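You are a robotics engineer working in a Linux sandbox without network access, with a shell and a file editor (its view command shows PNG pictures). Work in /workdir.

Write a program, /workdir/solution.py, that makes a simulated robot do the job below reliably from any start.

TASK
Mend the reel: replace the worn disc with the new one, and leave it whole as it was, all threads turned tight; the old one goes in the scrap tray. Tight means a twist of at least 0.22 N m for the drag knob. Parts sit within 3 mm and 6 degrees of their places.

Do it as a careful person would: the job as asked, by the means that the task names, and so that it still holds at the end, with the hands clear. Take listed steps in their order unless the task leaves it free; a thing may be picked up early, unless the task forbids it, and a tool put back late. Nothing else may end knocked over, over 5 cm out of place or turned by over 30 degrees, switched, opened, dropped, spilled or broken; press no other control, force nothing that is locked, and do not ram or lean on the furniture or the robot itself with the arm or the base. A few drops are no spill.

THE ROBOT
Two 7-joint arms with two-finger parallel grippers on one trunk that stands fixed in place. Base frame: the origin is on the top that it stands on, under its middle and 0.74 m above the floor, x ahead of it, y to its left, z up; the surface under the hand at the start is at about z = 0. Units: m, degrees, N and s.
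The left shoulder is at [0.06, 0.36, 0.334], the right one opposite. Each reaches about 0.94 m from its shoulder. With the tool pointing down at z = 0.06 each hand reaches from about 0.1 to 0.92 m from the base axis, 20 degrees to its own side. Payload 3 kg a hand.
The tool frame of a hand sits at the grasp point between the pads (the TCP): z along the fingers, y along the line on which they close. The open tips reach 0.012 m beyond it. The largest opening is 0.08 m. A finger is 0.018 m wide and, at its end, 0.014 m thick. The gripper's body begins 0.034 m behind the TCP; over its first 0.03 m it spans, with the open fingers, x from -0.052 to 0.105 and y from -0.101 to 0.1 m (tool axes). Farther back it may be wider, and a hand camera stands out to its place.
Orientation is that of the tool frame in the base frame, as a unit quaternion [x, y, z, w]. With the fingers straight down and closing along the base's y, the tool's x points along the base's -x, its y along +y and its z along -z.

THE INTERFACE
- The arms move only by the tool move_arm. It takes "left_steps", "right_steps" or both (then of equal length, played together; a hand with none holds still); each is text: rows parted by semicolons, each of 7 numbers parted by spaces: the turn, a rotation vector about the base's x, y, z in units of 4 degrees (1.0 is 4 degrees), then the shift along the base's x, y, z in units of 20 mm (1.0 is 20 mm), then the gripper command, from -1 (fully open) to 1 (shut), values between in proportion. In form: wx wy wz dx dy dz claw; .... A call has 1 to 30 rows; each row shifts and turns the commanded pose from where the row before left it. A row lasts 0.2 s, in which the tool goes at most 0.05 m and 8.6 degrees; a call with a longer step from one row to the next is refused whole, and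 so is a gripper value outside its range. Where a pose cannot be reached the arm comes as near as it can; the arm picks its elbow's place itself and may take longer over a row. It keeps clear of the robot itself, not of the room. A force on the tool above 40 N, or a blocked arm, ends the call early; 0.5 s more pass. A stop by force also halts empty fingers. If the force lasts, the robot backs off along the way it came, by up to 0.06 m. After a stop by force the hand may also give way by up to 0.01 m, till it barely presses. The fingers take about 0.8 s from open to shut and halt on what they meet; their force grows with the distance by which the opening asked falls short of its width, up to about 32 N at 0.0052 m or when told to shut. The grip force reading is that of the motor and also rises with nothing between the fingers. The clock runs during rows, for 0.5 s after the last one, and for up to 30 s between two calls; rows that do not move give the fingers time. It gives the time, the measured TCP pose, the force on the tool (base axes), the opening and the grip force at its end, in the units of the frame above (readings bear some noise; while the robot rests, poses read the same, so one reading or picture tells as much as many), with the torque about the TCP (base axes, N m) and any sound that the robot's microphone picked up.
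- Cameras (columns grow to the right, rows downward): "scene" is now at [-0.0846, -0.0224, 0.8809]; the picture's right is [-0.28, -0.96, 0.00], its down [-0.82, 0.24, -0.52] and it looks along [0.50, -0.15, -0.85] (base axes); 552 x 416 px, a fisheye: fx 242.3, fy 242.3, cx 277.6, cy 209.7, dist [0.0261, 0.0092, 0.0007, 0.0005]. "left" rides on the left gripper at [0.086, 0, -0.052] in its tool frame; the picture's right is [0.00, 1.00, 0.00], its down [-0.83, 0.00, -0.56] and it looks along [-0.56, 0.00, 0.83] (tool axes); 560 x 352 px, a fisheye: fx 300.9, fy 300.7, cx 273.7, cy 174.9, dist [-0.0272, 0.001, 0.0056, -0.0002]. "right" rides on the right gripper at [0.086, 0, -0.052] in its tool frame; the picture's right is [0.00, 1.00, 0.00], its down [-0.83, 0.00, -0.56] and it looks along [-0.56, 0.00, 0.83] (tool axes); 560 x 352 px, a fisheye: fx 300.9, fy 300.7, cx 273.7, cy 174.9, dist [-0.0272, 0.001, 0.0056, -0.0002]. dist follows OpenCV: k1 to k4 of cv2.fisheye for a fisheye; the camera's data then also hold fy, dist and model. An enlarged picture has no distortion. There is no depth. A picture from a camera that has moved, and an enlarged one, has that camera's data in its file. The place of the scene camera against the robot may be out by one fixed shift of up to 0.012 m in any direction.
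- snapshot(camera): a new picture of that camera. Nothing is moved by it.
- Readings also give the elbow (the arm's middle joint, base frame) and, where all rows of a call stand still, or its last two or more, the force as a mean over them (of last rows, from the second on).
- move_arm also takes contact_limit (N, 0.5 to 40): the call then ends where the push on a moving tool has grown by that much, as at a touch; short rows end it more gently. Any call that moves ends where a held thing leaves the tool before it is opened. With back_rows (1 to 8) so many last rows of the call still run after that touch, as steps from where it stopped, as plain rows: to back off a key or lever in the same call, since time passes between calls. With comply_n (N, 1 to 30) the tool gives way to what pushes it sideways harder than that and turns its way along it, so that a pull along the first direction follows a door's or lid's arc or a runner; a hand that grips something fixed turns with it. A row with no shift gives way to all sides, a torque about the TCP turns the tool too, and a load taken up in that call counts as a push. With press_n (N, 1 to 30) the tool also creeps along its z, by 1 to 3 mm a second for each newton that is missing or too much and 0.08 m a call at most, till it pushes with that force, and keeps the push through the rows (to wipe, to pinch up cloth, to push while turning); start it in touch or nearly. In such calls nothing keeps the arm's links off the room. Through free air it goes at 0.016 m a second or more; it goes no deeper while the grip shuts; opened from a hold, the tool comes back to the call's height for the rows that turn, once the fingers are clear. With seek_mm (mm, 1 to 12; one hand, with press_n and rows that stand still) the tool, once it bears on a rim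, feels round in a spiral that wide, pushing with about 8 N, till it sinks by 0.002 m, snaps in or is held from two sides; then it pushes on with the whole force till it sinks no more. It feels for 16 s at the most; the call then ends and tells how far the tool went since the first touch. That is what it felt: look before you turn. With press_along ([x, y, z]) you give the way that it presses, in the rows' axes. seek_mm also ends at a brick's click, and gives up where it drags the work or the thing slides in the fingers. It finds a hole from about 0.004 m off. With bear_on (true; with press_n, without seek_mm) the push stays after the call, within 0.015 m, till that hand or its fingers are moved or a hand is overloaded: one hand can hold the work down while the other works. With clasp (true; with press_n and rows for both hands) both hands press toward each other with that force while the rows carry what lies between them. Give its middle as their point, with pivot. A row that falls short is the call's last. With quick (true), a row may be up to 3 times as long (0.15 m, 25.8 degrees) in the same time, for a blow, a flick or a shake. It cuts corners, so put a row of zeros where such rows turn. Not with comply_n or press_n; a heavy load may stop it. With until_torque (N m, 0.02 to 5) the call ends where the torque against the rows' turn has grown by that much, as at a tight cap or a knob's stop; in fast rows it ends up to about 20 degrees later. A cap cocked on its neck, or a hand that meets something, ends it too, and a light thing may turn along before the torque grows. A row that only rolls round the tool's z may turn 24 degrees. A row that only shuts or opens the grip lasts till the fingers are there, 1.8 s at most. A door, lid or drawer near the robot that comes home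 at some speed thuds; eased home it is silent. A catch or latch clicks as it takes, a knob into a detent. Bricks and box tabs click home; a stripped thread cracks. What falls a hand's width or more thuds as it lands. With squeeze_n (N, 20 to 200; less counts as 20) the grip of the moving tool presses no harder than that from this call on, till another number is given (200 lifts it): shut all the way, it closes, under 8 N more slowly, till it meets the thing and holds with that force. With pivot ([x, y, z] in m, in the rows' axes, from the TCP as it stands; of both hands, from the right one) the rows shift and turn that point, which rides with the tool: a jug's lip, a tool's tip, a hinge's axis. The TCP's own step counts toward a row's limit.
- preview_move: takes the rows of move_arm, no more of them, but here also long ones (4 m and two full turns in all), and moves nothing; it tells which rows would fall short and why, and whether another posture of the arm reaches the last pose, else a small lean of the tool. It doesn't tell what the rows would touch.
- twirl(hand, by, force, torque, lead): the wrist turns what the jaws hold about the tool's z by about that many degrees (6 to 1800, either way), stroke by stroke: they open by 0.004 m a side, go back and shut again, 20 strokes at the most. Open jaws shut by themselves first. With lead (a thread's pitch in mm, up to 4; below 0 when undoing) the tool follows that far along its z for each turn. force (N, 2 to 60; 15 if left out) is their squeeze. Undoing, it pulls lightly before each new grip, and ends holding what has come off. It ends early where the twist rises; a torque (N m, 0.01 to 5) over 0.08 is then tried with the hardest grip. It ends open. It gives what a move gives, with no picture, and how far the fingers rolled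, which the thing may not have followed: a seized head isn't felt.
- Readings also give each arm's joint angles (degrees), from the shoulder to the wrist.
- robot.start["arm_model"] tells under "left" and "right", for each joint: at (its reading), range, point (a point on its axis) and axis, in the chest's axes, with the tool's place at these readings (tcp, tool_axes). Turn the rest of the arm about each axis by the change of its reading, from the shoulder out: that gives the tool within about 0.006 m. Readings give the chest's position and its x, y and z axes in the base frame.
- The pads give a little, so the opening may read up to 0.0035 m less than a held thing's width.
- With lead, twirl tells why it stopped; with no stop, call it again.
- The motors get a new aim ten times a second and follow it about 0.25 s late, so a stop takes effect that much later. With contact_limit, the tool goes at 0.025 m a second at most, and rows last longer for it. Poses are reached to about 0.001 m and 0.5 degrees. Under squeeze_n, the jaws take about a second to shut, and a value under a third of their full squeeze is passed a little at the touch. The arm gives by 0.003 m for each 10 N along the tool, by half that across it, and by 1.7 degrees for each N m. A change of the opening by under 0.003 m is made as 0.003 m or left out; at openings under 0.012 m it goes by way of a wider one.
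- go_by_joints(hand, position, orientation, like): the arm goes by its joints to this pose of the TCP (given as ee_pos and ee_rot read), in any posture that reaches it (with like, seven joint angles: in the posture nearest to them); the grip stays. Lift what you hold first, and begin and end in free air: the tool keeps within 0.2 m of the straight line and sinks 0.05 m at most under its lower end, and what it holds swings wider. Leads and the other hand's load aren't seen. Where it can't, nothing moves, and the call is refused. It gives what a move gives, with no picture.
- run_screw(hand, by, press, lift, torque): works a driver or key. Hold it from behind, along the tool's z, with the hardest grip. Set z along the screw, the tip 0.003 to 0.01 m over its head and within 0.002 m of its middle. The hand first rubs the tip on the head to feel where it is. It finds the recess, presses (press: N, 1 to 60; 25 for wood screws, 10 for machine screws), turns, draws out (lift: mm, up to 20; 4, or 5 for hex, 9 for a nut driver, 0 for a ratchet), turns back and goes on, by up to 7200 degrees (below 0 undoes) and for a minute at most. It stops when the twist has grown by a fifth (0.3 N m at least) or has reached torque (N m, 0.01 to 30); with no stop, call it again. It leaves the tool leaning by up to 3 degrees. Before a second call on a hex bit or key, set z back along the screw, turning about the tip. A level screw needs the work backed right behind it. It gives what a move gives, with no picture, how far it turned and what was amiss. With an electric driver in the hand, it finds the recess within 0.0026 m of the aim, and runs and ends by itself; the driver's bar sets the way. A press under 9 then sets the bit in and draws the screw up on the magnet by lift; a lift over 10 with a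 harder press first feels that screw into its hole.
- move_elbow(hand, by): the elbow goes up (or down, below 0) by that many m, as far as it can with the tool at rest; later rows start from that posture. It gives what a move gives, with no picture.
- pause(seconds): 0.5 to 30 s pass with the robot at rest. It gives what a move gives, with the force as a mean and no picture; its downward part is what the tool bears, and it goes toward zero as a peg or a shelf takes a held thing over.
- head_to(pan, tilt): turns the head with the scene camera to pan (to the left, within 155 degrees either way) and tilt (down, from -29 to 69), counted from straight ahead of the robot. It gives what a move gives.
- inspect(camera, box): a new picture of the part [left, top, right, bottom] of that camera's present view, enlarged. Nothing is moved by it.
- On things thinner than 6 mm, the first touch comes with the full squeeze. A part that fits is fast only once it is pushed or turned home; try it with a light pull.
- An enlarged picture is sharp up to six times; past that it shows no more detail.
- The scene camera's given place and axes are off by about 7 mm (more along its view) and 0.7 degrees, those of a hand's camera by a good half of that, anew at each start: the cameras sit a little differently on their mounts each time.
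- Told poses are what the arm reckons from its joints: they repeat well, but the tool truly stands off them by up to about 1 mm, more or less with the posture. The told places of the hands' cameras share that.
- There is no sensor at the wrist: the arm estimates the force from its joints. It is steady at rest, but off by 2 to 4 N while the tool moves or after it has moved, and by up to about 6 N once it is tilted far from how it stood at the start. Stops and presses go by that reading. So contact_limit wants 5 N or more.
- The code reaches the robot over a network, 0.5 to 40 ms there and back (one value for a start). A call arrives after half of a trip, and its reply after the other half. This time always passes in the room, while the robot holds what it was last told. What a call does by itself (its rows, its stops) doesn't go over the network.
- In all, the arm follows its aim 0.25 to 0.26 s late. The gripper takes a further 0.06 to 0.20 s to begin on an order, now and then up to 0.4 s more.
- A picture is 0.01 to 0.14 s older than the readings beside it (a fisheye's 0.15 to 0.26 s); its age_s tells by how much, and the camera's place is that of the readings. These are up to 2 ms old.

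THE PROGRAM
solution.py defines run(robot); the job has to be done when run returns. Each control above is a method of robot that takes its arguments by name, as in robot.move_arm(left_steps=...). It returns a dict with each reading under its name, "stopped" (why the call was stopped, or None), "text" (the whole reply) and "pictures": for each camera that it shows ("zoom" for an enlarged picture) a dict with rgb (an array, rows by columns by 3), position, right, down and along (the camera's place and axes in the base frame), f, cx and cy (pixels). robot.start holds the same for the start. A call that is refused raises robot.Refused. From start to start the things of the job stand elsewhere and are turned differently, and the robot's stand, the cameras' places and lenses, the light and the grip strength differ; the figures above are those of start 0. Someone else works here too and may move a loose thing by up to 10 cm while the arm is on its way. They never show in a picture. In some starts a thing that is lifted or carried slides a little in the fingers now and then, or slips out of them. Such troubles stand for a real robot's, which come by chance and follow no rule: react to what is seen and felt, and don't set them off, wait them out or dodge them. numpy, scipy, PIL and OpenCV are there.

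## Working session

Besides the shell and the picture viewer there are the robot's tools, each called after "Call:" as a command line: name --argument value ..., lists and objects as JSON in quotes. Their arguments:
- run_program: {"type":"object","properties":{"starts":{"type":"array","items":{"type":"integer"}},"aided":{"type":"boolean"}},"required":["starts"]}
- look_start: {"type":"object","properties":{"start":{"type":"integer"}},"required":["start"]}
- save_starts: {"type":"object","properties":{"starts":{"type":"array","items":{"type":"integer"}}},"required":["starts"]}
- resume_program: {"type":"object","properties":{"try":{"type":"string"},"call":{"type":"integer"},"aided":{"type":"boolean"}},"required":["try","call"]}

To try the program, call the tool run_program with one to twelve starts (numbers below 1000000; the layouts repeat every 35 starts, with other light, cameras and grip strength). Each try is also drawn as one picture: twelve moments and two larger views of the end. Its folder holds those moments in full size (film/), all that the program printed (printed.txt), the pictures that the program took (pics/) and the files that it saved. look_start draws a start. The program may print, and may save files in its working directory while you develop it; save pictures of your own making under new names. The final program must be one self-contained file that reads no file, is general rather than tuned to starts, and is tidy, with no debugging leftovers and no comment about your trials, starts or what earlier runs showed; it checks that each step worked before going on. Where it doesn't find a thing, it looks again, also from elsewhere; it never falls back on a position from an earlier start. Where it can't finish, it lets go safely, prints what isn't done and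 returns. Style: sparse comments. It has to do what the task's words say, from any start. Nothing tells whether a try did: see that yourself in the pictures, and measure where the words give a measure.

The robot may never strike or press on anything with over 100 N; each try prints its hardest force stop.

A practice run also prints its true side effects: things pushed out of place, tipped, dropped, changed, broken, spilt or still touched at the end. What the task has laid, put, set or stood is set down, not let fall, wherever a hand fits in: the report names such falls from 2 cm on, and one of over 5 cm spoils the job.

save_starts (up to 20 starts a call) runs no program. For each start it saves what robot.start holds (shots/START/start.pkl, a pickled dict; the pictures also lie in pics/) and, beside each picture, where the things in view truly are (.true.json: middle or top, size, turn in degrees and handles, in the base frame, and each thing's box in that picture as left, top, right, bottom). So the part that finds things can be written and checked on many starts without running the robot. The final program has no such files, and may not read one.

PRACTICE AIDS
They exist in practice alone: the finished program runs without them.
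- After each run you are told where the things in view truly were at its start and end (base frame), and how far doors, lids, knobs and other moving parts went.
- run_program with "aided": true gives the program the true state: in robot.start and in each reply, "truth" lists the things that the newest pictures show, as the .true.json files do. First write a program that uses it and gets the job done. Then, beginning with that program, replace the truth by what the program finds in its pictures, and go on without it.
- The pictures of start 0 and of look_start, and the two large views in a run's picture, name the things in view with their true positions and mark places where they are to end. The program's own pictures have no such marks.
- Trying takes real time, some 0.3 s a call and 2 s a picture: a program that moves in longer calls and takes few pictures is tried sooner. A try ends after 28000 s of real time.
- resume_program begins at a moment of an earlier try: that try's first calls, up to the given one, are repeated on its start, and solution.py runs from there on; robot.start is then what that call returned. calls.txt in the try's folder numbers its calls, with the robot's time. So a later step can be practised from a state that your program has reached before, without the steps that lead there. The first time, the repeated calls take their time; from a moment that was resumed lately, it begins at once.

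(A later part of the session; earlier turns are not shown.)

```bash
cd /workdir && cat src/arm.py && cat src/plan.py
```

```text
class Arm:
    def __init__(self, robot, name, readings):
        self.robot, self.name, self.readings = robot, name, readings
        self.chain = Chain(robot.start["arm_model"][name], np.array(readings["chest position"]))
        self.claw = -1.0
        self.held = None
        self.aim, self.aim_tool = self.read("ee_pos"), self.tool
        x, y = SHOULDER[name]
        self.foot = [block(x, y, 0.33, radius=0.06), block(x - 0.04, y, 0.14, (0.04, 0), radius=0.075)]

    def read(self, key):
        return np.array(self.readings[f"{self.name}_{key}"], float)

    @property
    def joints(self):
        return np.radians(self.read("joint angles"))

    @property
    def tool(self):
        return Rotation.from_quat(self.read("ee_rot")).as_matrix()

    @property
    def pose(self):
        """The commanded pose, from which all rows count."""
        x = self.aim_tool[:, 0]
        return np.r_[self.aim, np.degrees([np.arctan2(x[1], x[0]), np.arcsin(x[2])])]

    @property
    def height(self):
        return self.read("ee_pos")[2]

    def steps(self, poses):
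        poses = np.array(poses)
        tools = np.concatenate([[self.aim_tool], attitude(poses[:, 3], poses[:, 4])])
        turns = Rotation.from_matrix(tools[1:] @ tools[:-1].transpose(0, 2, 1)).as_rotvec(degrees=True)
        return np.c_[turns, np.diff([self.aim, *poses[:, :3]], axis=0)]

    def rows(self, steps):
        rows = np.c_[np.array(steps) / [4, 4, 4, 0.02, 0.02, 0.02], np.full(len(steps), self.claw)]
        return {f"{self.name}_steps": "; ".join(" ".join(f"{v:.4f}" for v in row) for row in rows)}

    def play(self, steps, **options):
        """Runs the steps (turn in degrees, shift in metres); tells whether all of them ran."""
        for i in range(0, len(steps), 30):
            self.readings.update(self.robot.move_arm(**self.rows(steps[i:i + 30]), **options))
            if self.readings["stopped"] or "out of reach" in self.readings["text"]:
                self.aim, self.aim_tool = self.read("ee_pos"), self.tool
                return False
        for step in np.array(steps):
            self.aim, self.aim_tool = self.aim + step[3:], rotation(np.radians(step[:3])) @ self.aim_tool
        return True

    def can_follow(self, path):
        try:
            return "short" not in self.robot.preview_move(**self.rows(self.steps(legs(path, 3))))["text"]
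        except self.robot.Refused:
            return False

    def follow(self, path, step=0.03, **options):
        poses = []
        for a, b in zip(path, path[1:]):
            length, turn = np.linalg.norm(b[:3] - a[:3]), np.linalg.norm(b[3:] - a[3:])
            if length or turn or not poses:
                poses += [*np.linspace(a, b, int(max(length / step, turn / 7.5)) + 2)[1:], b]
        done = self.play(self.steps(poses), **options)
        if not options:
            self.aim = (self.aim + self.read("ee_pos")) / 2
        return done

    def take_posture(self, pose, joints):
        tool = attitude(*pose[3:])
        try:
            self.readings.update(self.robot.go_by_joints(
                hand=self.name, position=pose[:3].tolist(), orientation=Rotation.from_matrix(tool).as_quat().tolist(),
                like=np.degrees(joints).tolist()))
        except self.robot.Refused:
            return False
        self.aim, self.aim_tool = self.read("ee_pos"), self.tool
        return not self.readings["stopped"]

    def roll(self, angle, rate=24, **options):
        """Turns about the upright tool's axis and follows the thread."""
        count = int(abs(angle) / rate) + 1
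        return self.play(np.tile([0, 0, angle, 0, 0, angle / 360 * PITCH], (count, 1)) / count, **options)

    def swing(self, pose, angle):
        """Turns the open hand by about that angle, to a pose nearby."""
        angle += wrap(pose[3] - self.pose[3] - angle)
        count = int(abs(angle) / 24) + 1
        self.play([*self.steps([pose - [0, 0, 0, angle, 0]]), *[[0, 0, angle / count, 0, 0, 0]] * count])
        self.aim = (self.aim + self.read("ee_pos")) / 2

    def move(self, pose, step=0.02, **options):
        here, pose = self.pose, np.array(pose, float)
        pose[3] = here[3] + wrap(pose[3] - here[3])
        return self.follow([here, pose], step, **options)

    def lower(self, pose, step=0.004, limit=8):
        here = self.pose
        pose = np.r_[pose[:3], here[3] + wrap(pose[3] - here[3]), pose[4]]
        return self.follow([here, raised(pose, 0.8 * (here[2] - pose[2])), pose], step, contact_limit=limit)

    def open(self, width):
        self.claw = 1 - 2 * min(width, 0.08) / 0.08
        self.play(np.zeros((2, 6)))
        self.held = None

    def shut(self, squeeze=30):
        self.claw = 1.0
        self.play(np.zeros((3, 6)), squeeze_n=squeeze)

    def grips(self, part):
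        return abs(self.read("opening") - part.width) < 0.003

    def check_hold(self):
        if self.held and not self.grips(self.held):
            raise Dropped(f"the {self.held.name} left the fingers")

    def loaded(self, hand):
        return np.r_[hand, load_balls(self.held, self.pose[4])] if self.held else hand


class Bench:
    """What stands where, and clear ways between it."""

    def __init__(self, arms):
        self.arms = arms
        self.reel = self.leaflet = self.tray = self.bare = None
        self.stack = [WORN, SPOOL, CRANK, COLLAR, KNOB]
        self.loose = {}
        self.random = np.random.default_rng(0)
        self.mast = [block(0, 0, 1, radius=0.03), block(0, 0, 0.05, radius=0.05)]

    def blocks(self, without=()):
        found = [footprint(part, place) for part, place in self.loose.items() if part not in without]
        x, y, yaw = self.reel
        found += [block(x, y, 0.02, (0.075, 0.085), yaw), block(*local(self.reel, 0.066), 0.056, (0.009, 0.04), yaw),
                  block(*local(self.reel, -0.057), 0.062, (0, 0.016), yaw, 0.003)]
        if "spindle" not in without:
            found += [block(x, y, 0.033, radius=0.057), block(x, y, SPINDLE_TIP, radius=0.005)]
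            found += [block(x, y, p.seat + p.height, radius=p.radius + CRANK_ARM * (p is CRANK)) for p in self.stack]
        if self.leaflet is not None:
            for share in np.arange(10) / 10:
                front = LEAFLET_RUN * share
                found.append(block(*local(self.leaflet, (front + LEAFLET_DEPTH) / 2), LEAFLET_TOP * (share + 0.1),
                                   ((LEAFLET_DEPTH - front) / 2, LEAFLET_HALF + 0.005), self.leaflet[2]))
        if self.tray is not None:
            a, b = np.array(TRAY_HALF) - 0.002
            for s in (-1, 1):
                found.append(block(*local(self.tray, s * a), TRAY_RIM, (0, b), self.tray[2], 0.002))
                found.append(block(*local(self.tray, 0, s * b), TRAY_RIM, (a, 0), self.tray[2], 0.002))
        return found

    def gaps(self, arm, postures, hand, blocks):
        """Clearances of the arm from the things around, and from the robot itself."""
        other = next(a for a in self.arms if a is not arm)
        balls = arm.chain.balls(postures, hand)
        links = balls[..., UPPER_ARM:LINKS, :]
        room = np.minimum(gap_to_blocks(links, self.blocks()), (links[..., 2] - links[..., 3]).min(-1)) - 0.01
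        room = np.minimum(room, gap_to_blocks(balls[..., LINKS:, :], blocks))
        own = np.min([gap_to_blocks(balls, self.mast + other.foot),
                      gap_between(balls, other.chain.balls(other.joints, hand_balls(0.08))),
                      gap_to_blocks(balls[..., WRIST - 2:, :], arm.foot) - 0.02,
                      gap_between(balls[..., WRIST:, :], balls[..., :UPPER_ARM, :]) - 0.02], 0)
        return room, own

    def strain(self, arm, postures, miss, hand, blocks):
        """A cost for each row of postures; infinite where the arm can't take them up."""
        room, own = (g.min(1) for g in self.gaps(arm, postures, hand, blocks))
        slack = np.minimum(postures - arm.chain.low, arm.chain.high - postures).min((1, 2))
        elbow = np.minimum(postures[..., 3] - 0.6, 2.85 - postures[..., 3]).min(1)
        costs = crowding(room, own) + sum(np.exp(-v / 0.12) for v in (slack, elbow, postures[..., 5].min(1)))
        return np.where((miss.max(1) < 0.002) & (room > 0) & (own > -0.015), costs, np.inf)

    def rank(self, arm, goals, costs, hand, blocks):
        """The goals that the arm can take up, best first, with posture and strain; a goal is a row of poses."""
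        solid = self.mast + [b for a in self.arms for b in a.foot]
        balls = carried(hand, goals[..., :3], attitude(goals[..., 3], goals[..., 4]))
        room, own = gap_to_blocks(balls, blocks).min(1), gap_to_blocks(balls, solid).min(1)
        keep = [i for i in np.argsort(costs + crowding(room, own)) if room[i] > 0 and own[i] > 0][:120]
        if not keep:
            return []
        keep, back, swivel = (a.ravel() for a in np.meshgrid(keep, [0, 360], [-0.7, -0.35, 0, 0.35, 0.7]))
        goals, costs = goals[keep], costs[keep]
        _, _, tcp, tool = arm.chain.forward(EASY_POSTURE)
        start = np.r_[tcp, np.degrees(np.arctan2(tool[1, 0], tool[0, 0])), 0]
        goals[..., 3] += (start[3] + (goals[:, 0, 3] - start[3]) % 360 - back - goals[:, 0, 3])[:, None]
        first = arm.chain.follow(EASY_POSTURE, np.linspace(start, goals[:, 0], 6, axis=1), swivel)[0][:, -1]
        postures, miss = arm.chain.follow(first, legs(goals, 5))
        strain, fit = np.full(len(goals), np.inf), miss.max(1) < 0.002
        strain[fit] = self.strain(arm, postures[fit], miss[fit], hand, blocks)
        costs = costs + strain + 0.2 * np.abs(swivel) + np.abs(first - arm.joints)[:, 6] / 25
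        best = []
        while len(best) < 8 and costs.min() < np.inf:
            i = costs.argmin()
            best.append((goals[i], first[i], strain[i]))
            costs[np.abs(first - first[i]).max(1) < 0.3] = np.inf
        return best

    def stopovers(self, a, b, count):
        """Points to pass between two poses: over the line between them, and scattered over the bench."""
        floor = max(a[2], b[2])
        points = self.random.uniform([0.14, -0.5, floor], [0.55, 0.4, max(floor, 0.42)], (count, 3))
        line = [(*(a + s * (b - a))[:2], max(floor, z)) for s in (0, 0.5, 1) for z in (0, 0.12, 0.19, 0.26, 0.38)]
        points[:len(line)] = line
        return points

    def hazard(self, arm, postures, miss, hand, margin=0.012):
        """A cost for each passage through a row of postures; its ends may be closer to things than its middle."""
        room, own = self.gaps(arm, postures, arm.loaded(hand), self.blocks())
        tcp = arm.chain.forward(postures)[2]
        needed = np.full(room.shape, margin)
        for end in (0, -1):
            away = np.linalg.norm(tcp - tcp[:, [end]], axis=-1)
            needed = np.minimum(needed, room[:, [end]] - 0.002 + 0.05 * away)
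        clear = (miss.max(1) < 0.003) & (room > needed).all(1) & (own.min(1) > np.minimum(-0.018, own[:, 0] - 0.003))
        length = np.linalg.norm(np.diff(tcp, axis=1), axis=-1).sum(1) + (np.diff(postures[..., :6], axis=1) ** 2).sum((1, 2)) / 2
        return np.where(clear, length + crowding(room.min(1) - 0.01, own.min(1)), np.inf)

    def way(self, arm, goal, posture, hand, blocks, most):
        """A clear path for rows from the present posture to the goal, or None."""
        here = arm.pose
        tools = arm.chain.forward(np.linspace(arm.joints, posture, 20))[3]
        turn = wrap(np.diff(np.degrees(np.arctan2(tools[:, 1, 0], tools[:, 0, 0])))).sum()
        goal = goal + [0, 0, 0, 360 * np.round((here[3] + turn - goal[0, 3]) / 360), 0]
        paths = []
        for point in self.stopovers(here, goal[0], 50):
            for share, rise in ((0.5, (1, 1)), (0, (1, 1)), (0, self.random.random(2))):
                up, over = (raised(p, r * (point[2] - p[2])) for p, r in zip((here, goal[0]), rise))
                turns = [np.r_[point, (here + s * (goal[0] - here))[3:]] for s in (share, 1 - share)]
                paths.append([here, up, *turns, over, *goal])
        paths = np.array(paths)
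        postures, miss = arm.chain.follow(arm.joints, legs(paths, 12))
        costs = self.strain(arm, postures[:, 60::2], miss[:, 60:], hand, blocks)
        costs += self.hazard(arm, postures[:, :61], miss, hand)
        for i in np.argsort(costs)[:6]:
            if costs[i] < most and arm.can_follow(paths[i]):
                return paths[i, :6]

    def change_posture(self, arm, goal, posture, hand):
        """Goes by rows into free air, and there by the joints to a posture from which rows lead to the one wanted."""
        points, ends = self.stopovers(arm.pose, goal[0], 120), []
        for pose, joints in ((arm.pose, arm.joints), (goal[0], posture)):
            paths = np.array([[pose, raised(pose, rise * (p[2] - pose[2])), [*p, pose[3], lean * pose[4]]]
                              for p in points for rise, lean in ((1, 1), self.random.random(2))])
            postures, miss = arm.chain.follow(joints, legs(paths, 12))
            last = postures[:, -1]
            room, own = self.gaps(arm, last, arm.loaded(hand), self.blocks())
            slack = np.minimum(last - arm.chain.low, arm.chain.high - last).min(1)
            costs = self.hazard(arm, postures, miss, hand) + crowding(room - 0.04, own - 0.02)
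            costs[(room < 0.04) | (own < 0.01) | (slack < 0.1)] = np.inf
            order = np.argsort(costs)[:np.isfinite(costs).sum()]
            ends.append([(costs[i], paths[i], last[i]) for i in np.r_[order[:8], order[8:80:6]]])
        pairs = [(a, b) for a in ends[0] for b in ends[1]]
        if not pairs:
            return None
        swings = np.array([np.linspace(a[2], b[2], 25) for a, b in pairs])
        room, own = (g.min(1) for g in self.gaps(arm, swings, arm.loaded(hand), self.blocks()))
        costs = np.array([a[0] + b[0] + np.linalg.norm(a[1][2, :3] - b[1][2, :3]) for a, b in pairs])
        costs += crowding(room - 0.05, own - 0.01)
        for i in [i for i in np.argsort(costs) if room[i] > 0.035 and own[i] > 0][:10]:
            (_, out, _), (_, back, joints) = pairs[i]
            if arm.can_follow(out):
                if arm.follow(out) and arm.take_posture(back[-1], joints):
                    return back[::-1] if arm.can_follow(np.r_[back[::-1], goal[1:]]) else None
                break

    def reach(self, arm, goals, opening, costs=0, without=()):
        """Takes the arm to the first pose of the best goal, and gives that goal."""
        hand, blocks = hand_balls(opening), self.blocks(without)
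        goals, costs = np.array(goals, float), np.zeros(len(goals)) + costs
        for goal, posture, strain in self.rank(arm, goals, costs, hand, blocks) if len(goals) else []:
            way = self.way(arm, goal, posture, hand, blocks, strain + 1.5)
            if way is None:
                way = self.change_posture(arm, goal, posture, hand)
                arm.check_hold()
            if way is None:
                way = self.way(arm, goal, posture, hand, blocks, np.inf)
            arrived = way is not None and arm.follow(way)
            arm.check_hold()
            if arrived and np.linalg.norm(arm.read("ee_pos") - goal[0, :3]) < 0.005:
                return goal
        raise OutOfReach(f"the {arm.name} arm finds no clear way")

    def free_spots(self, part, taker):
        """Places on the bare bench where that arm can take a part up again, and a cost for each."""
        robot = self.mast + [b for a in self.arms for b in a.foot]
        others = self.blocks([part]) + robot + [block(*self.tray[:2], TRAY_RIM, TRAY_HALF, self.tray[2], 0.005)]
        others += [block(*self.loose[d][:2], 0, radius=0.045) for d in (NEW, WORN) if d in self.loose and d is not part]
        places = np.array([[x, y, yaw] for x, y in self.bare for yaw in np.arange(0, 360, 45) + self.reel[2]])
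        ends = np.stack([local(places.T, s * CRANK_ARM * (part is CRANK)).T for s in (-1, 0, 1)], 1)
        gap = np.min([flat_gap(ends, b).min(1) for b in others], 0) - part.radius
        reach = np.linalg.norm(places[:, :2] - SHOULDER[taker.name], axis=1)
        costs = np.linalg.norm(places[:, :2] - self.reel[:2], axis=1) + np.exp(-gap / 0.015)
        costs += np.exp((0.33 - reach) / 0.04) + np.exp((reach - 0.78) / 0.04)
        costs += np.exp(1 - np.min([flat_gap(places, b) for b in robot], 0) / 0.06)
        keep = np.flatnonzero((gap > 0.012) & (reach > 0.32) & (reach < 0.78))
        return places[keep], costs[keep] + 0.05 * self.random.random(len(keep))


def crowding(room, own):
    return np.exp(-room / 0.012) + np.exp(-own / 0.015)


def footprint(part, place):
    return block(*place[:2], part.height, (CRANK_ARM * (part is CRANK), 0), place[2], part.radius)


def load_balls(part, lean):
    """Spheres round the foot of a held part, in tool axes."""
    angles = np.arange(12) * np.pi / 6
    rim = (part.radius - 0.008) * np.c_[np.cos(angles), np.sin(angles)]
    inner = np.c_[np.linspace(-1, 1, 7), np.zeros(7)] * (CRANK_ARM if part is CRANK else part.radius / 2)
    flat = np.r_[rim, rim / 2, inner]
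    return np.c_[np.c_[flat, np.full(len(flat), 0.008 - part.grip)] @ attitude(0, lean), np.full(len(flat), 0.012)]
```

```bash
cd /workdir && cat src/see.py && cat dev.py
```

```text
def ring(radius, z, count, x=0.0, y=0.0):
    """Edge samples (point and direction) of a level circle."""
    c, s = np.cos(np.arange(count) * 2 * np.pi / count), np.sin(np.arange(count) * 2 * np.pi / count)
    return np.c_[x + radius * c, y + radius * s, z + 0 * c, -s, c, 0 * c]


def line(a, b, count):
    along = np.subtract(b, a)
    return np.c_[np.linspace(a, b, 2 * count + 1)[1::2], np.tile(along / np.linalg.norm(along), (count, 1))]


def repeated(count, *edges):
    turns = rotation(np.outer(np.arange(count), [0, 0, 2 * np.pi / count]))
    return (np.concatenate(edges).reshape(-1, 3) @ turns).reshape(-1, 6)


def mirrored(*edges):
    return np.concatenate([e * [1, side, 1, 1, side, 1] for e in edges for side in (1, -1)])


# period: the turn after which it looks the same; warmth: range of log(red / blue) over the patch
Shape = namedtuple("Shape", "edges period patch warmth")
WARM, GREY, BLUE = (0.27, 9), (-0.6, 0.3), (-9, -0.25)
DISC = np.r_[ring(0.0266, 0.01, 32), ring(0.0123, 0.01, 20), ring(0.0102, 0.01, 12), ring(0.0058, 0.009, 12)]
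SHAPES = {
    KNOB: Shape(np.r_[ring(0.0106, 0.0225, 24), repeated(6, mirrored(line((0.0125, 0.0036, 0.02), (0.02, 0.0036, 0.02), 3)),
                                                         line((0.0207, -0.002, 0.0195), (0.0207, 0.002, 0.0195), 2))],
                60, ring(0.008, 0.022, 6), GREY),
    COLLAR: Shape(np.r_[ring(0.01, 0.011, 24), ring(0.0059, 0.011, 16), ring(0.0105, 0.001, 12)],
                  0, np.r_[ring(0.008, 0.011, 3), ring(0.008, 0.003, 6), ring(0, 0.009, 1)], WARM),
    CRANK: Shape(np.r_[ring(0.0056, 0.009, 10), ring(0.0128, 0.009, 16),
                       repeated(2, mirrored(line((0.015, 0.0064, 0.0052), (0.04, 0.0064, 0.0052), 4)),
                                ring(0.0082, 0.023, 10, CRANK_ARM), ring(0.005, 0.0265, 6, CRANK_ARM))],
                 180, line((-0.04, 0, 0.006), (0.04, 0, 0.006), 8), GREY),
    SPOOL: Shape(np.r_[repeated(10, ring(0.006, 0.0267, 5, 0.034)), ring(0.0508, 0.026, 24), ring(0.0168, 0.0397, 16),
                       ring(0.006, 0.0397, 8)], 36, ring(0.013, 0.04, 6), GREY),
    WORN: Shape(DISC, 0, ring(0.019, 0.01, 6), GREY),
    NEW: Shape(DISC, 0, ring(0.019, 0.01, 6), WARM),
}
REEL = Shape(np.r_[repeated(2, line((0.075, -0.08, 0.019), (0.075, 0.08, 0.019), 10),
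                            line((-0.07, 0.085, 0.019), (0.07, 0.085, 0.019), 10), mirrored(ring(0.0048, 0.021, 6, 0.0625, 0.0725))),
                   ring(0.0508, 0.064, 30)], 180, ring(0.045, 0.064, 6), GREY)
TRAY = Shape(repeated(2, line((0.065, -0.042, 0.021), (0.065, 0.042, 0.021), 14), line((-0.057, 0.05, 0.021), (0.057, 0.05, 0.021), 18)),
             180, repeated(2, line((-0.06, 0.038, 0.015), (0.06, 0.038, 0.015), 4)), BLUE)
LEAFLET = Shape(np.r_[line((0, -0.21, 0.003), (0, 0.21, 0.003), 30), line((LEAFLET_RUN, -0.21, 0.265), (LEAFLET_RUN, 0.21, 0.265), 20),
                      mirrored(line((0, LEAFLET_HALF, 0), (LEAFLET_RUN, LEAFLET_HALF, LEAFLET_TOP), 20))],
                90, line((0.05, -0.2, 0.1), (0.05, 0.2, 0.1), 8), GREY)
FINGERTIP = np.r_[line((0.0088, 0.002, 0.0091), (0.0088, 0.013, 0.0091), 7), line((0.0088, 0.002, -0.0058), (0.0088, 0.008, -0.0058), 4),
                  line((-0.0088, 0.001, -0.0056), (-0.0088, 0.007, -0.0056), 4), line((0.008, 0.0083, -0.0055), (-0.008, 0.0083, -0.0055), 6),
                  line((0.0088, 0.0093, 0.009), (0.0088, 0.0093, -0.005), 8), line((0.0088, 0.0142, 0.009), (0.0088, 0.0142, -0.005), 6)]


class View:
    """An enlarged picture. Pixel positions and directions are complex numbers."""

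    def __init__(self, picture, position, axes):
        self.picture, self.position, self.axes = picture, position, axes
        colour = np.log(cv2.GaussianBlur(np.float32(picture["rgb"]), (0, 0), 0.7) + 20)
        across, down = (cv2.Sobel(colour, -1, *order, scale=1 / 8) for order in ((1, 0), (0, 1)))
        self.tensor = np.stack([across ** 2 - down ** 2, 2 * across * down, across ** 2 + down ** 2], 2).sum(3)
        self.warmth = colour[..., 0] - colour[..., 2]

    def pixel(self, place):
        """The size of a pixel at that place."""
        return np.linalg.norm(foot(place) - self.position) / self.picture["f"]

    def project(self, points, places):
        turn, shift = np.float32(self.axes.T @ frames(places)), np.float32((foot(places) - self.position) @ self.axes)
        x, y, z = np.moveaxis(np.tensordot(turn, np.float32(points).T, 1) + shift[..., None], -2, 0)
        scale = self.picture["f"] / np.maximum(z, 0.001)
        return (self.picture["cx"] + x * scale) + 1j * (self.picture["cy"] + y * scale)

    def has_colour(self, shape, places):
        warmth = np.concatenate([sample(self.warmth, self.project(shape.patch[:, :3], some), np.nan).mean(1)
                                 for some in batches(places)])
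        return (warmth > shape.warmth[0]) & (warmth < shape.warmth[1])

    def likeness(self, edges, places, blur):
        """How well the edges, set at each of the places, run along edges of the picture: 1 at best, 0 by chance."""
        blur = max(blur / self.pixel(places.mean(0)), 0.6)
        tensor = cv2.GaussianBlur(self.tensor, (0, 0), blur) * np.float32(1 + blur)
        found = tensor[..., :2] / (tensor[..., 2:] + 0.04 * np.sqrt(tensor[..., 2:]) + 1e-4)
        scores = []
        for some in batches(places):
            at, ahead = np.split(self.project(np.r_[edges[:, :3], edges[:, :3] + 0.001 * edges[:, 3:]], some), 2, 1)
            normal = 1j * (ahead - at) / (np.abs(ahead - at) + 1e-6)
            scores.append((sample(found, at).view(np.complex64)[..., 0] * normal.conj() ** 2).real.mean(1))
        return np.concatenate(scores)

    def match(self, edges, places, step):
        """The best match near the given places, which lie a step apart, and its likeness."""
        step, random = np.array(step, float), np.random.default_rng(0)
        places, seeds = places[np.argsort(-self.likeness(edges, places, step[0] / 2))[:3000]], []
        while len(seeds) < 32 and len(places):
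            seeds.append(places[0])
            places = places[(np.abs(places - places[0]) > 1.5 * step + 1e-6).any(1)]
        seeds = np.array(seeds)
        for size in np.geomspace(0.6, min(0.3 * self.pixel(seeds[0]) / step[0], 0.2), 14):
            trials = seeds[:, None] + size * step * np.r_[np.zeros((1, 6)), random.normal(size=(79, 6))]
            scores = self.likeness(edges, trials.reshape(-1, 6), 0.7 * size * step[0]).reshape(-1, 80)
            order = np.argsort(-scores.max(1))[:max(len(seeds) * 4 // 5, 4)]
            seeds = trials[order, scores.argmax(1)[order]]
        return seeds[0], scores.max()

    def seek(self, shape, near, reach, ground=None):
        """The best match of an upright shape within reach of a place."""
        size = np.linalg.norm(shape.edges[:, :2], axis=1).mean()
        step = np.array([1, 1, 0, 0, 0, 0]) * max(size / 10, 0.002) + [0, 0, 8 * (shape.period > 0), 0, 0, 0]
        places = lattice(near, [reach, reach, shape.period / 2, 0, 0, 0], step)
        if ground:
            places[:, 3] = ground(places)
        places = places[self.has_colour(shape, places)]
        return self.match(shape.edges, places, step) if len(places) else (near, 0)


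def sample(image, at, outside=0):
    return cv2.remap(image, np.float32(at.real), np.float32(at.imag), cv2.INTER_LINEAR, borderValue=outside)


def batches(places):
    return np.array_split(places, len(places) // 4000 + 1)


def lattice(place, reach, step):
    axes = [p + s * np.arange(-round(r / s), round(r / s) + 1) if r else [p] for p, r, s in zip(place, reach, step)]
    return np.stack(np.meshgrid(*axes), -1).reshape(-1, 6)


def foot(places):
    return places[..., [0, 1, 3]]


def frames(places):
    return rotation(np.radians(places[..., [4, 5, 5]]) * [1, 1, 0]) @ rotation(np.radians(places[..., 2:3]) * [0, 0, 1])
import time as _time
class Log:
    def __init__(s,robot):
        s.r=robot; s.start=robot.start; s.Refused=robot.Refused; s.f=open('log.txt','w'); s.n=0; s.last=robot.start; s.T={}; s.seen={}
        if 'arm_model' not in s.start: s.start['arm_model']=ARM_MODEL
        s.note_truth(robot.start)
    def note(s,*a):
        s.f.write('>> '+' '.join(str(np.round(x,4).tolist()) if isinstance(x,(np.ndarray,float,np.floating)) else str(x) for x in a)+'\n'); s.f.flush()
    def note_truth(s,r):
        out=[]
        for t in r.get('truth') or []:
            s.T[t['name']]=t; d=f"{t['name']} {t.get('centre',t.get('top'))} y{t['yaw']} t{t.get('tilt')}"
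            if s.seen.get(t['name'])!=d: out.append(d); s.seen[t['name']]=d
        if out: s.f.write('      TRUTH '+'; '.join(out)+'\n')
    def __getattr__(s,name):
        fn=getattr(s.r,name)
        def call(**k):
            s.n+=1
            try: r=fn(**k)
            except s.Refused as e:
                s.f.write(f'#{s.n} {name} {str(k)[:200]} REFUSED {e}\n'); s.f.flush(); raise
            h=k.get('hand') or ('right' if 'right_steps' in k else 'left')
            kk=' '.join(f'{b.count(";")+1}r' if a.endswith('_steps') else f'{a}={b}' for a,b in k.items())
            if h+'_ee_pos' in r:
                s.last=r; M=Rotation.from_quat(r[h+'_ee_rot']).as_matrix()
                e=np.degrees([np.arctan2(M[1,0],M[0,0]),np.arcsin(M[2,0]),np.arcsin(M[2,1])])
                extra=[l for l in r['text'].split('\n') if not l.startswith(('time_s','left_','right_','chest','head pan')) and 'joints allow' not in l]
                s.f.write(f"#{s.n} {name[:5]} {h[0]} {kk} t{r['time_s']} {r[h+'_ee_pos']} [{e[0]:.1f} {e[1]:.1f} {e[2]:.1f}] F{r[h+'_ft_force']} Tz{r[h+'_ft_torque'][2]} o{r[h+'_opening']} g{r[h+'_gripper_force']} {' | '.join(extra)[:260]}\n".replace(', ',' '))
            else:
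                s.f.write(f"#{s.n} {name} {kk} {r['text'][:200] if name=='preview_move' else ''}\n")
            s.note_truth(r)
            for c,p in (r.get('pictures') or {}).items():
                import pickle
                pickle.dump(dict(pic={**p,'rgb':cv2.imencode('.png',p['rgb'])[1]},truth=r.get('truth'),camera=k.get('camera'),tag=getattr(Log,'tag',''),last={a:b for a,b in s.last.items() if a.startswith(('left_','right_'))}),open(f'p{s.n:04d}.pkl','wb'))
            s.f.flush()
            return r
        return call
ARM_MODEL={'left': {'at': [22.03, 14.46, 4.6, 104.49, -1.36, 61.12, 27.06], 'range': [[-164.0, 164.0], [-99.0, 99.0], [-164.0, 164.0], [6.0, 174.0], [-164.0, 164.0], [-33.0, 179.0], [-209.0, 119.0]], 'point': [[0.06, 0.36, 0.0], [0.06, 0.36, 0.0], [0.1332, 0.3304, 0.306], [0.2045, 0.2944, 0.2855], [0.5401, 0.1247, 0.1721], [0.5401, 0.1247, 0.1721], [0.6184, 0.0846, 0.065]], 'axis': [[0.0, 0.0, -1.0], [0.375, 0.927, 0.0], [-0.2316, 0.0937, -0.9683], [0.4459, 0.8949, -0.02], [-0.7792, 0.399, 0.4834], [0.4562, 0.8899, 0.0007], [0.0001, -0.0008, 1.0]], 'slides': [False, False, False, False, False, False, False], 'tcp': [0.6183, 0.0847, -0.035], 'tool_axes': [[-1.0, 0.0014, 0.0001], [0.0014, 1.0, 0.0008], [-0.0001, 0.0008, -1.0]]}, 'right': {'at': [2.94, -28.69, -0.79, 142.36, -0.52, 66.32, 2.53], 'range': [[-164.0, 164.0], [-99.0, 99.0], [-164.0, 164.0], [6.0, 174.0], [-164.0, 164.0], [-33.0, 179.0], [-209.0, 119.0]], 'point': [[0.06, -0.36, 0.0], [0.06, -0.36, 0.0], [-0.0915, -0.3678, 0.2772], [-0.0192, -0.3652, 0.3168], [0.3653, -0.3496, 0.2382], [0.3653, -0.3496, 0.2382], [0.4533, -0.346, 0.1313]], 'axis': [[0.0, 0.0, 1.0], [-0.0512, 0.9987, 0.0], [-0.4795, -0.0246, 0.8772], [-0.0391, 0.9992, 0.0066], [0.9151, 0.0385, -0.4014], [-0.0428, 0.9991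, -0.0017], [0.0004, -0.0017, -1.0]], 'slides': [False, False, False, False, False, False, False], 'tcp': [0.4533, -0.3462, 0.0313], 'tool_axes': [[-1.0, 0.0014, -0.0004], [0.0014, 1.0, -0.0017], [0.0004, -0.0017, -1.0]]}}
```

```bash
cd /workdir && cat aided.py
```

```text
NAMES={KNOB:'drag knob',COLLAR:'brass collar',CRANK:'reel crank',SPOOL:'line spool',WORN:'worn disc',NEW:'new disc'}
AHEAD=0.004
def grasp(part,xy,foot,yaw,lean=None):
    lean=part.lean if lean is None else lean
    return np.r_[local([*xy[:2],yaw],-AHEAD*(lean>0)),foot+part.grip,yaw,lean]
class Job:
    def __init__(s,robot):
        s.robot=robot; rd=dict(robot.start)
        s.left,s.right=Arm(robot,'left',rd),Arm(robot,'right',rd)
        s.bench=Bench([s.left,s.right]); s.note=robot.note
    def pic(s,cam,box,tag):
        Log.tag=tag
        return s.robot.inspect(camera=cam,box=box) if box else s.robot.snapshot(camera=cam)
    def true(s,name):
        t=s.robot.T[name]; return np.array([*t.get('centre',t.get('top'))[:2],t['yaw']])
    def rest(s,arm):
        if np.linalg.norm(arm.pose[:3]-REST[arm.name])>0.02:
            s.bench.reach(arm,[[[*REST[arm.name],y,0]] for y in (150,180,210)],0.08)
    def survey(s):
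        B=s.bench
        s.left.readings.update(s.robot.head_to(pan=-15,tilt=69))
        s.pic('scene',None,'scene'); s.pic('scene',[153,85,403,335],'overview0')
        B.reel=s.true('line spool')+[0,0,90]; l=s.true('leaflet')+[0,0,90]; B.leaflet=np.r_[local(l,-0.0965),l[2]]
        B.tray=s.true('scrap'); B.loose[NEW]=s.true('new disc')
        B.bare=np.array([(x,y) for x in np.arange(0.04,0.55,0.02) for y in np.arange(-0.4,0.36,0.02)])
        s.rest(s.right)
        r=s.pic('scene',[153,85,403,335],'overview')
        s.pic('scene',[223,155,333,265],'reel')
    def inhand(s,arm,part,tag):
        s.pic(arm.name,[154,112,394,352],tag+' '+part.name)
        t=s.robot.T[NAMES[part]]; p=np.r_[arm.read('ee_pos'),arm.pose[3:]]; d=np.array(t['centre'])-p[:3]
        s.note('inhand',tag,part.name,np.round(local([0,0,-p[3]],*d[:2])*1000,1),'foot',round((t['foot_top_z'][0]-p[2]+part.grip)*1000,1),'tilt',t['tilt'],'yaw',round(wrap(t['yaw']-p[3])),'err',np.round((p[:3]-arm.aim)*1000,1))
    def hold(s,arm,part):
        arm.shut()
        if not arm.grips(part): raise Trouble('no grip '+part.name)
        arm.held=part
    def unscrew(s):
        L,B=s.left,s.bench; x,y,a=B.reel; z=KNOB.seat+KNOB.grip
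        k=s.true('drag knob')[2]
        L.open(0.056)
        g=B.reach(L,[[[x,y,0.16,w+240,0],[x,y,0.16,w,0],[x,y,z,w,0],[x,y,z,w+240,0]] for w in k+np.arange(0,360,60)],0.056,without=['spindle'])
        w=g[1,3]
        for dw,zz in ((240,0.16),(120,0.19),(0,0.15)):
            L.move([x,y,zz,w+dw,0]); s.pic('left',[144,40,404,300],'calib')
        L.lower(g[2])
        for i in range(16):
            L.shut(25)
            if not L.grips(KNOB): raise Trouble('knob grip')
            p0=L.read('ee_pos'); L.roll(239.9); p1=L.read('ee_pos')
            M=rotation([0,0,np.radians(240)])[:2,:2]; s.note('pivot',(np.linalg.solve(np.eye(2)-M,p1[:2]-M@p0[:2])-[x,y])*1000)
            L.play([[0,0,0,0,0,0.002]]*2)
            if L.height>p1[2]+0.0025 and L.move([*L.pose[:2],SPINDLE_TIP+0.02+KNOB.grip,L.pose[3],0],0.004,contact_limit=10): break
            L.open(0.054); L.swing(raised(g[2],(i+1)*PITCH*2/3),-240)
        else: raise Trouble('knob stays')
        s.note('strokes',i+1)
        L.held=KNOB; B.stack.pop()
    def yaws(s,part):
        a=s.bench.reel[2]
        if part is CRANK: return s.crank+np.array([0,180]),0
        if part.lean: 
            d=np.array([90,100,110,120]); return np.r_[a+d,a-d],0
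        return a+np.arange(0,360,30),0
    def over_reel(s,part):
        B=s.bench; yaws,costs=s.yaws(part)
        return B.reach(s.left,[[grasp(part,B.reel,SPINDLE_TIP+0.022,w),grasp(part,B.reel,part.seat,w)] for w in yaws],part.width+0.008,costs,['spindle'])
    def take_off(s,part):
        L,B=s.left,s.bench
        L.open(part.width+(0.007 if part.lean else 0.012))
        g=s.over_reel(part)
        s.pic('left',[144,60,404,320],'stack '+part.name)
        s.note('lower',L.lower(g[1]))
        s.hold(L,part); s.inhand(L,part,'gripped')
        if not L.move(g[0],0.005,contact_limit=15): s.inhand(L,part,'stuck'); raise Trouble('lift')
        B.stack.pop()
    def set_down(s,arm,part,goal):
        arm.move(raised(goal,0.01),contact_limit=8)
        s.inhand(arm,part,'carried')
        arm.move(raised(goal,-0.004),0.001,contact_limit=5)
        s.note('down',part.name,(arm.height-goal[2])*1000)
        arm.open(part.width+0.008); arm.move(raised(arm.pose,0.06),0.01)
    def spots(s,part,lean=None,taker=None):
        B=s.bench; places,costs=B.free_spots(part,taker or s.left)
        return np.array([[grasp(part,p,0.06,p[2],lean),grasp(part,p,0,p[2],lean)] for p in places]),costs
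    def allot(s):
        B=s.bench
        for part in (SPOOL,CRANK,KNOB,COLLAR):
            for goal,_,_ in B.rank(s.left,*s.spots(part),hand_balls(part.width+0.016),B.blocks())[:1]:
                B.loose[part]=goal[1,[0,1,3]]
        s.note('allot',[(p.name,v.round(3).tolist()) for p,v in B.loose.items()])
    def park(s,arm,part,taker=None):
        B=s.bench; s.inhand(arm,part,'lifted'); B.loose.pop(part,None)
        goals,costs=s.spots(part,round(arm.pose[4]/5)*5,taker)
        g=B.reach(arm,goals,part.width+0.016,costs)
        s.set_down(arm,part,g[1]); B.loose[part]=g[1][[0,1,3]]
        s.pic(arm.name,[134,35,414,315],'table '+part.name)
    def fetch(s,part):
        L,R=s.left,s.right
        try: return s.pick(L,part)
        except OutOfReach: pass
        s.note('RELAY',part.name)
        try: s.pick(L,part,(0,20,35)); s.park(L,part)
        except OutOfReach:
            s.note('RELAY right'); s.rest(L); s.pick(R,part,(0,20,35)); s.park(R,part); s.rest(R)
        s.pick(L,part)
    def pick(s,arm,part,leans=None):
        B=s.bench; arm.open(part.width+0.014)
        for _ in range(4):
            p=B.loose[part]
            yaws=p[2]+np.arange(0,360,180 if part is CRANK else 60 if part is KNOB else 15)
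            g=B.reach(arm,[[grasp(part,p,0.06,w,l),grasp(part,p,0,w,l)] for w in yaws for l in leans or [part.lean]],part.width+0.014,without=[part])
            s.pic(arm.name,[134,35,414,315],'table '+part.name)
            B.loose[part]=s.true(NAMES[part])
            if np.linalg.norm(B.loose[part][:2]-p[:2])>0.005: s.note('MOVED',p,B.loose[part]); continue
            w=g[1,3]+(wrap(B.loose[part][2]-g[1,3],180 if part is CRANK else 60) if part in (CRANK,KNOB) else 0)
            s.note('lower',arm.lower(grasp(part,B.loose[part],0,w,g[1,4])))
            arm.shut()
            if arm.grips(part): break
            arm.open(part.width+0.014); arm.move(g[0]); s.pic(arm.name,None,'lost '+part.name); B.loose[part]=s.true(NAMES[part])
        else: raise Trouble('pick')
        arm.held=part; del B.loose[part]; s.inhand(arm,part,'gripped')
        arm.move(raised(arm.pose,0.06),0.01); s.inhand(arm,part,'lifted')
    def fit(s,part,g=None):
        L,B=s.left,s.bench
        if g is None: g=s.over_reel(part)
        s.inhand(L,part,'carried')
        L.lower(raised(g[1],SPINDLE_TIP+0.003-part.seat))
        for _ in range(4):
            L.move(raised(g[1],-0.004),0.003,contact_limit=7)
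            s.note('fit',part.name,np.round((L.read('ee_pos')-g[1,:3])*1000,1))
            if L.height<g[1,2]+0.002: break
            L.play([[0]*6]*8,press_n=8,press_along=[0,0,-1]); L.aim=L.read('ee_pos')
        else: s.inhand(L,part,'jam'); raise Trouble('jam')
        s.inhand(L,part,'seated')
        L.open(part.width+0.007); L.move(g[0],0.01); B.stack.append(part)
        s.pic('left',[144,60,404,320],'stack '+part.name)
    def scrap(s,arm):
        B=s.bench
        for _ in range(2):
            spots=[(local(B.tray,u,v),np.hypot(u,v)) for u in (-0.015,0,0.015) for v in (-0.008,0,0.008)]
            g=B.reach(arm,[[grasp(WORN,p,0.06,w,round(arm.pose[4]/5)*5),grasp(WORN,p,TRAY_FLOOR,w,round(arm.pose[4]/5)*5)] for p,_ in spots for w in range(0,360,10)],WORN.width+0.007,np.repeat([c*5 for _,c in spots],36))
            s.pic(arm.name,None,'tray'); t=s.true('scrap'); moved=np.linalg.norm(t[:2]-B.tray[:2])>0.003; B.tray=t
            if not moved: break
        s.set_down(arm,WORN,g[1]); s.pic(arm.name,None,'in tray')
    def run(s):
        L,R,B=s.left,s.right,s.bench
        s.survey(); s.crank=s.true('reel crank')[2]
        s.allot(); s.unscrew(); s.park(L,KNOB)
        for part in (COLLAR,CRANK,SPOOL): s.take_off(part); s.park(L,part)
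        s.note('STAGE worn'); s.take_off(WORN); s.inhand(L,WORN,'lifted')
        try: s.scrap(L)
        except OutOfReach:
            s.note('RELAY worn'); s.park(L,WORN,R); s.rest(L); s.pick(R,WORN,[0,35]); s.scrap(R); s.rest(R)
        s.fetch(NEW)
        s.fit(NEW); s.rest_of_job()
    def rest_of_job(s):
        L,R,B=s.left,s.right,s.bench
        for part in (SPOOL,CRANK,COLLAR): s.fetch(part); s.fit(part)
        s.fetch(KNOB)
        x,y,a=B.reel; z=KNOB.seat+KNOB.grip
        g=B.reach(L,[[[x,y,0.15,w+240,0],[x,y,z,w+240,0],[x,y,z,w,0]] for w in np.arange(0,360,30)],0.056,without=['spindle'])
        s.inhand(L,KNOB,'carried')
        L.lower(raised(g[1],0.012))
        s.note('STAGE screw')
        L.move(g[1],0.001,contact_limit=5); s.inhand(L,KNOB,'seated')
        L.move(np.r_[x,y,L.height-0.001,g[1,3:]])
        for i in range(11):
            ok=L.roll(-239.9,24 if i<8 else 8,until_torque=0.3)
            if not ok: break
            L.open(0.054); L.swing(raised(g[1],0.0055-i*PITCH*2/3),240); L.shut(25)
        L.play([[0]*6]*3); L.open(0.054); L.play([[0]*6]*3)
        L.move(raised(L.pose,0.05)); s.pic('left',[144,40,404,300],'done')
def run(robot):
    R=Log(robot)
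    try: Job(R).run()
    except Trouble as e: print('TROUBLE',R.n,e); R.note('TROUBLE',e)
```

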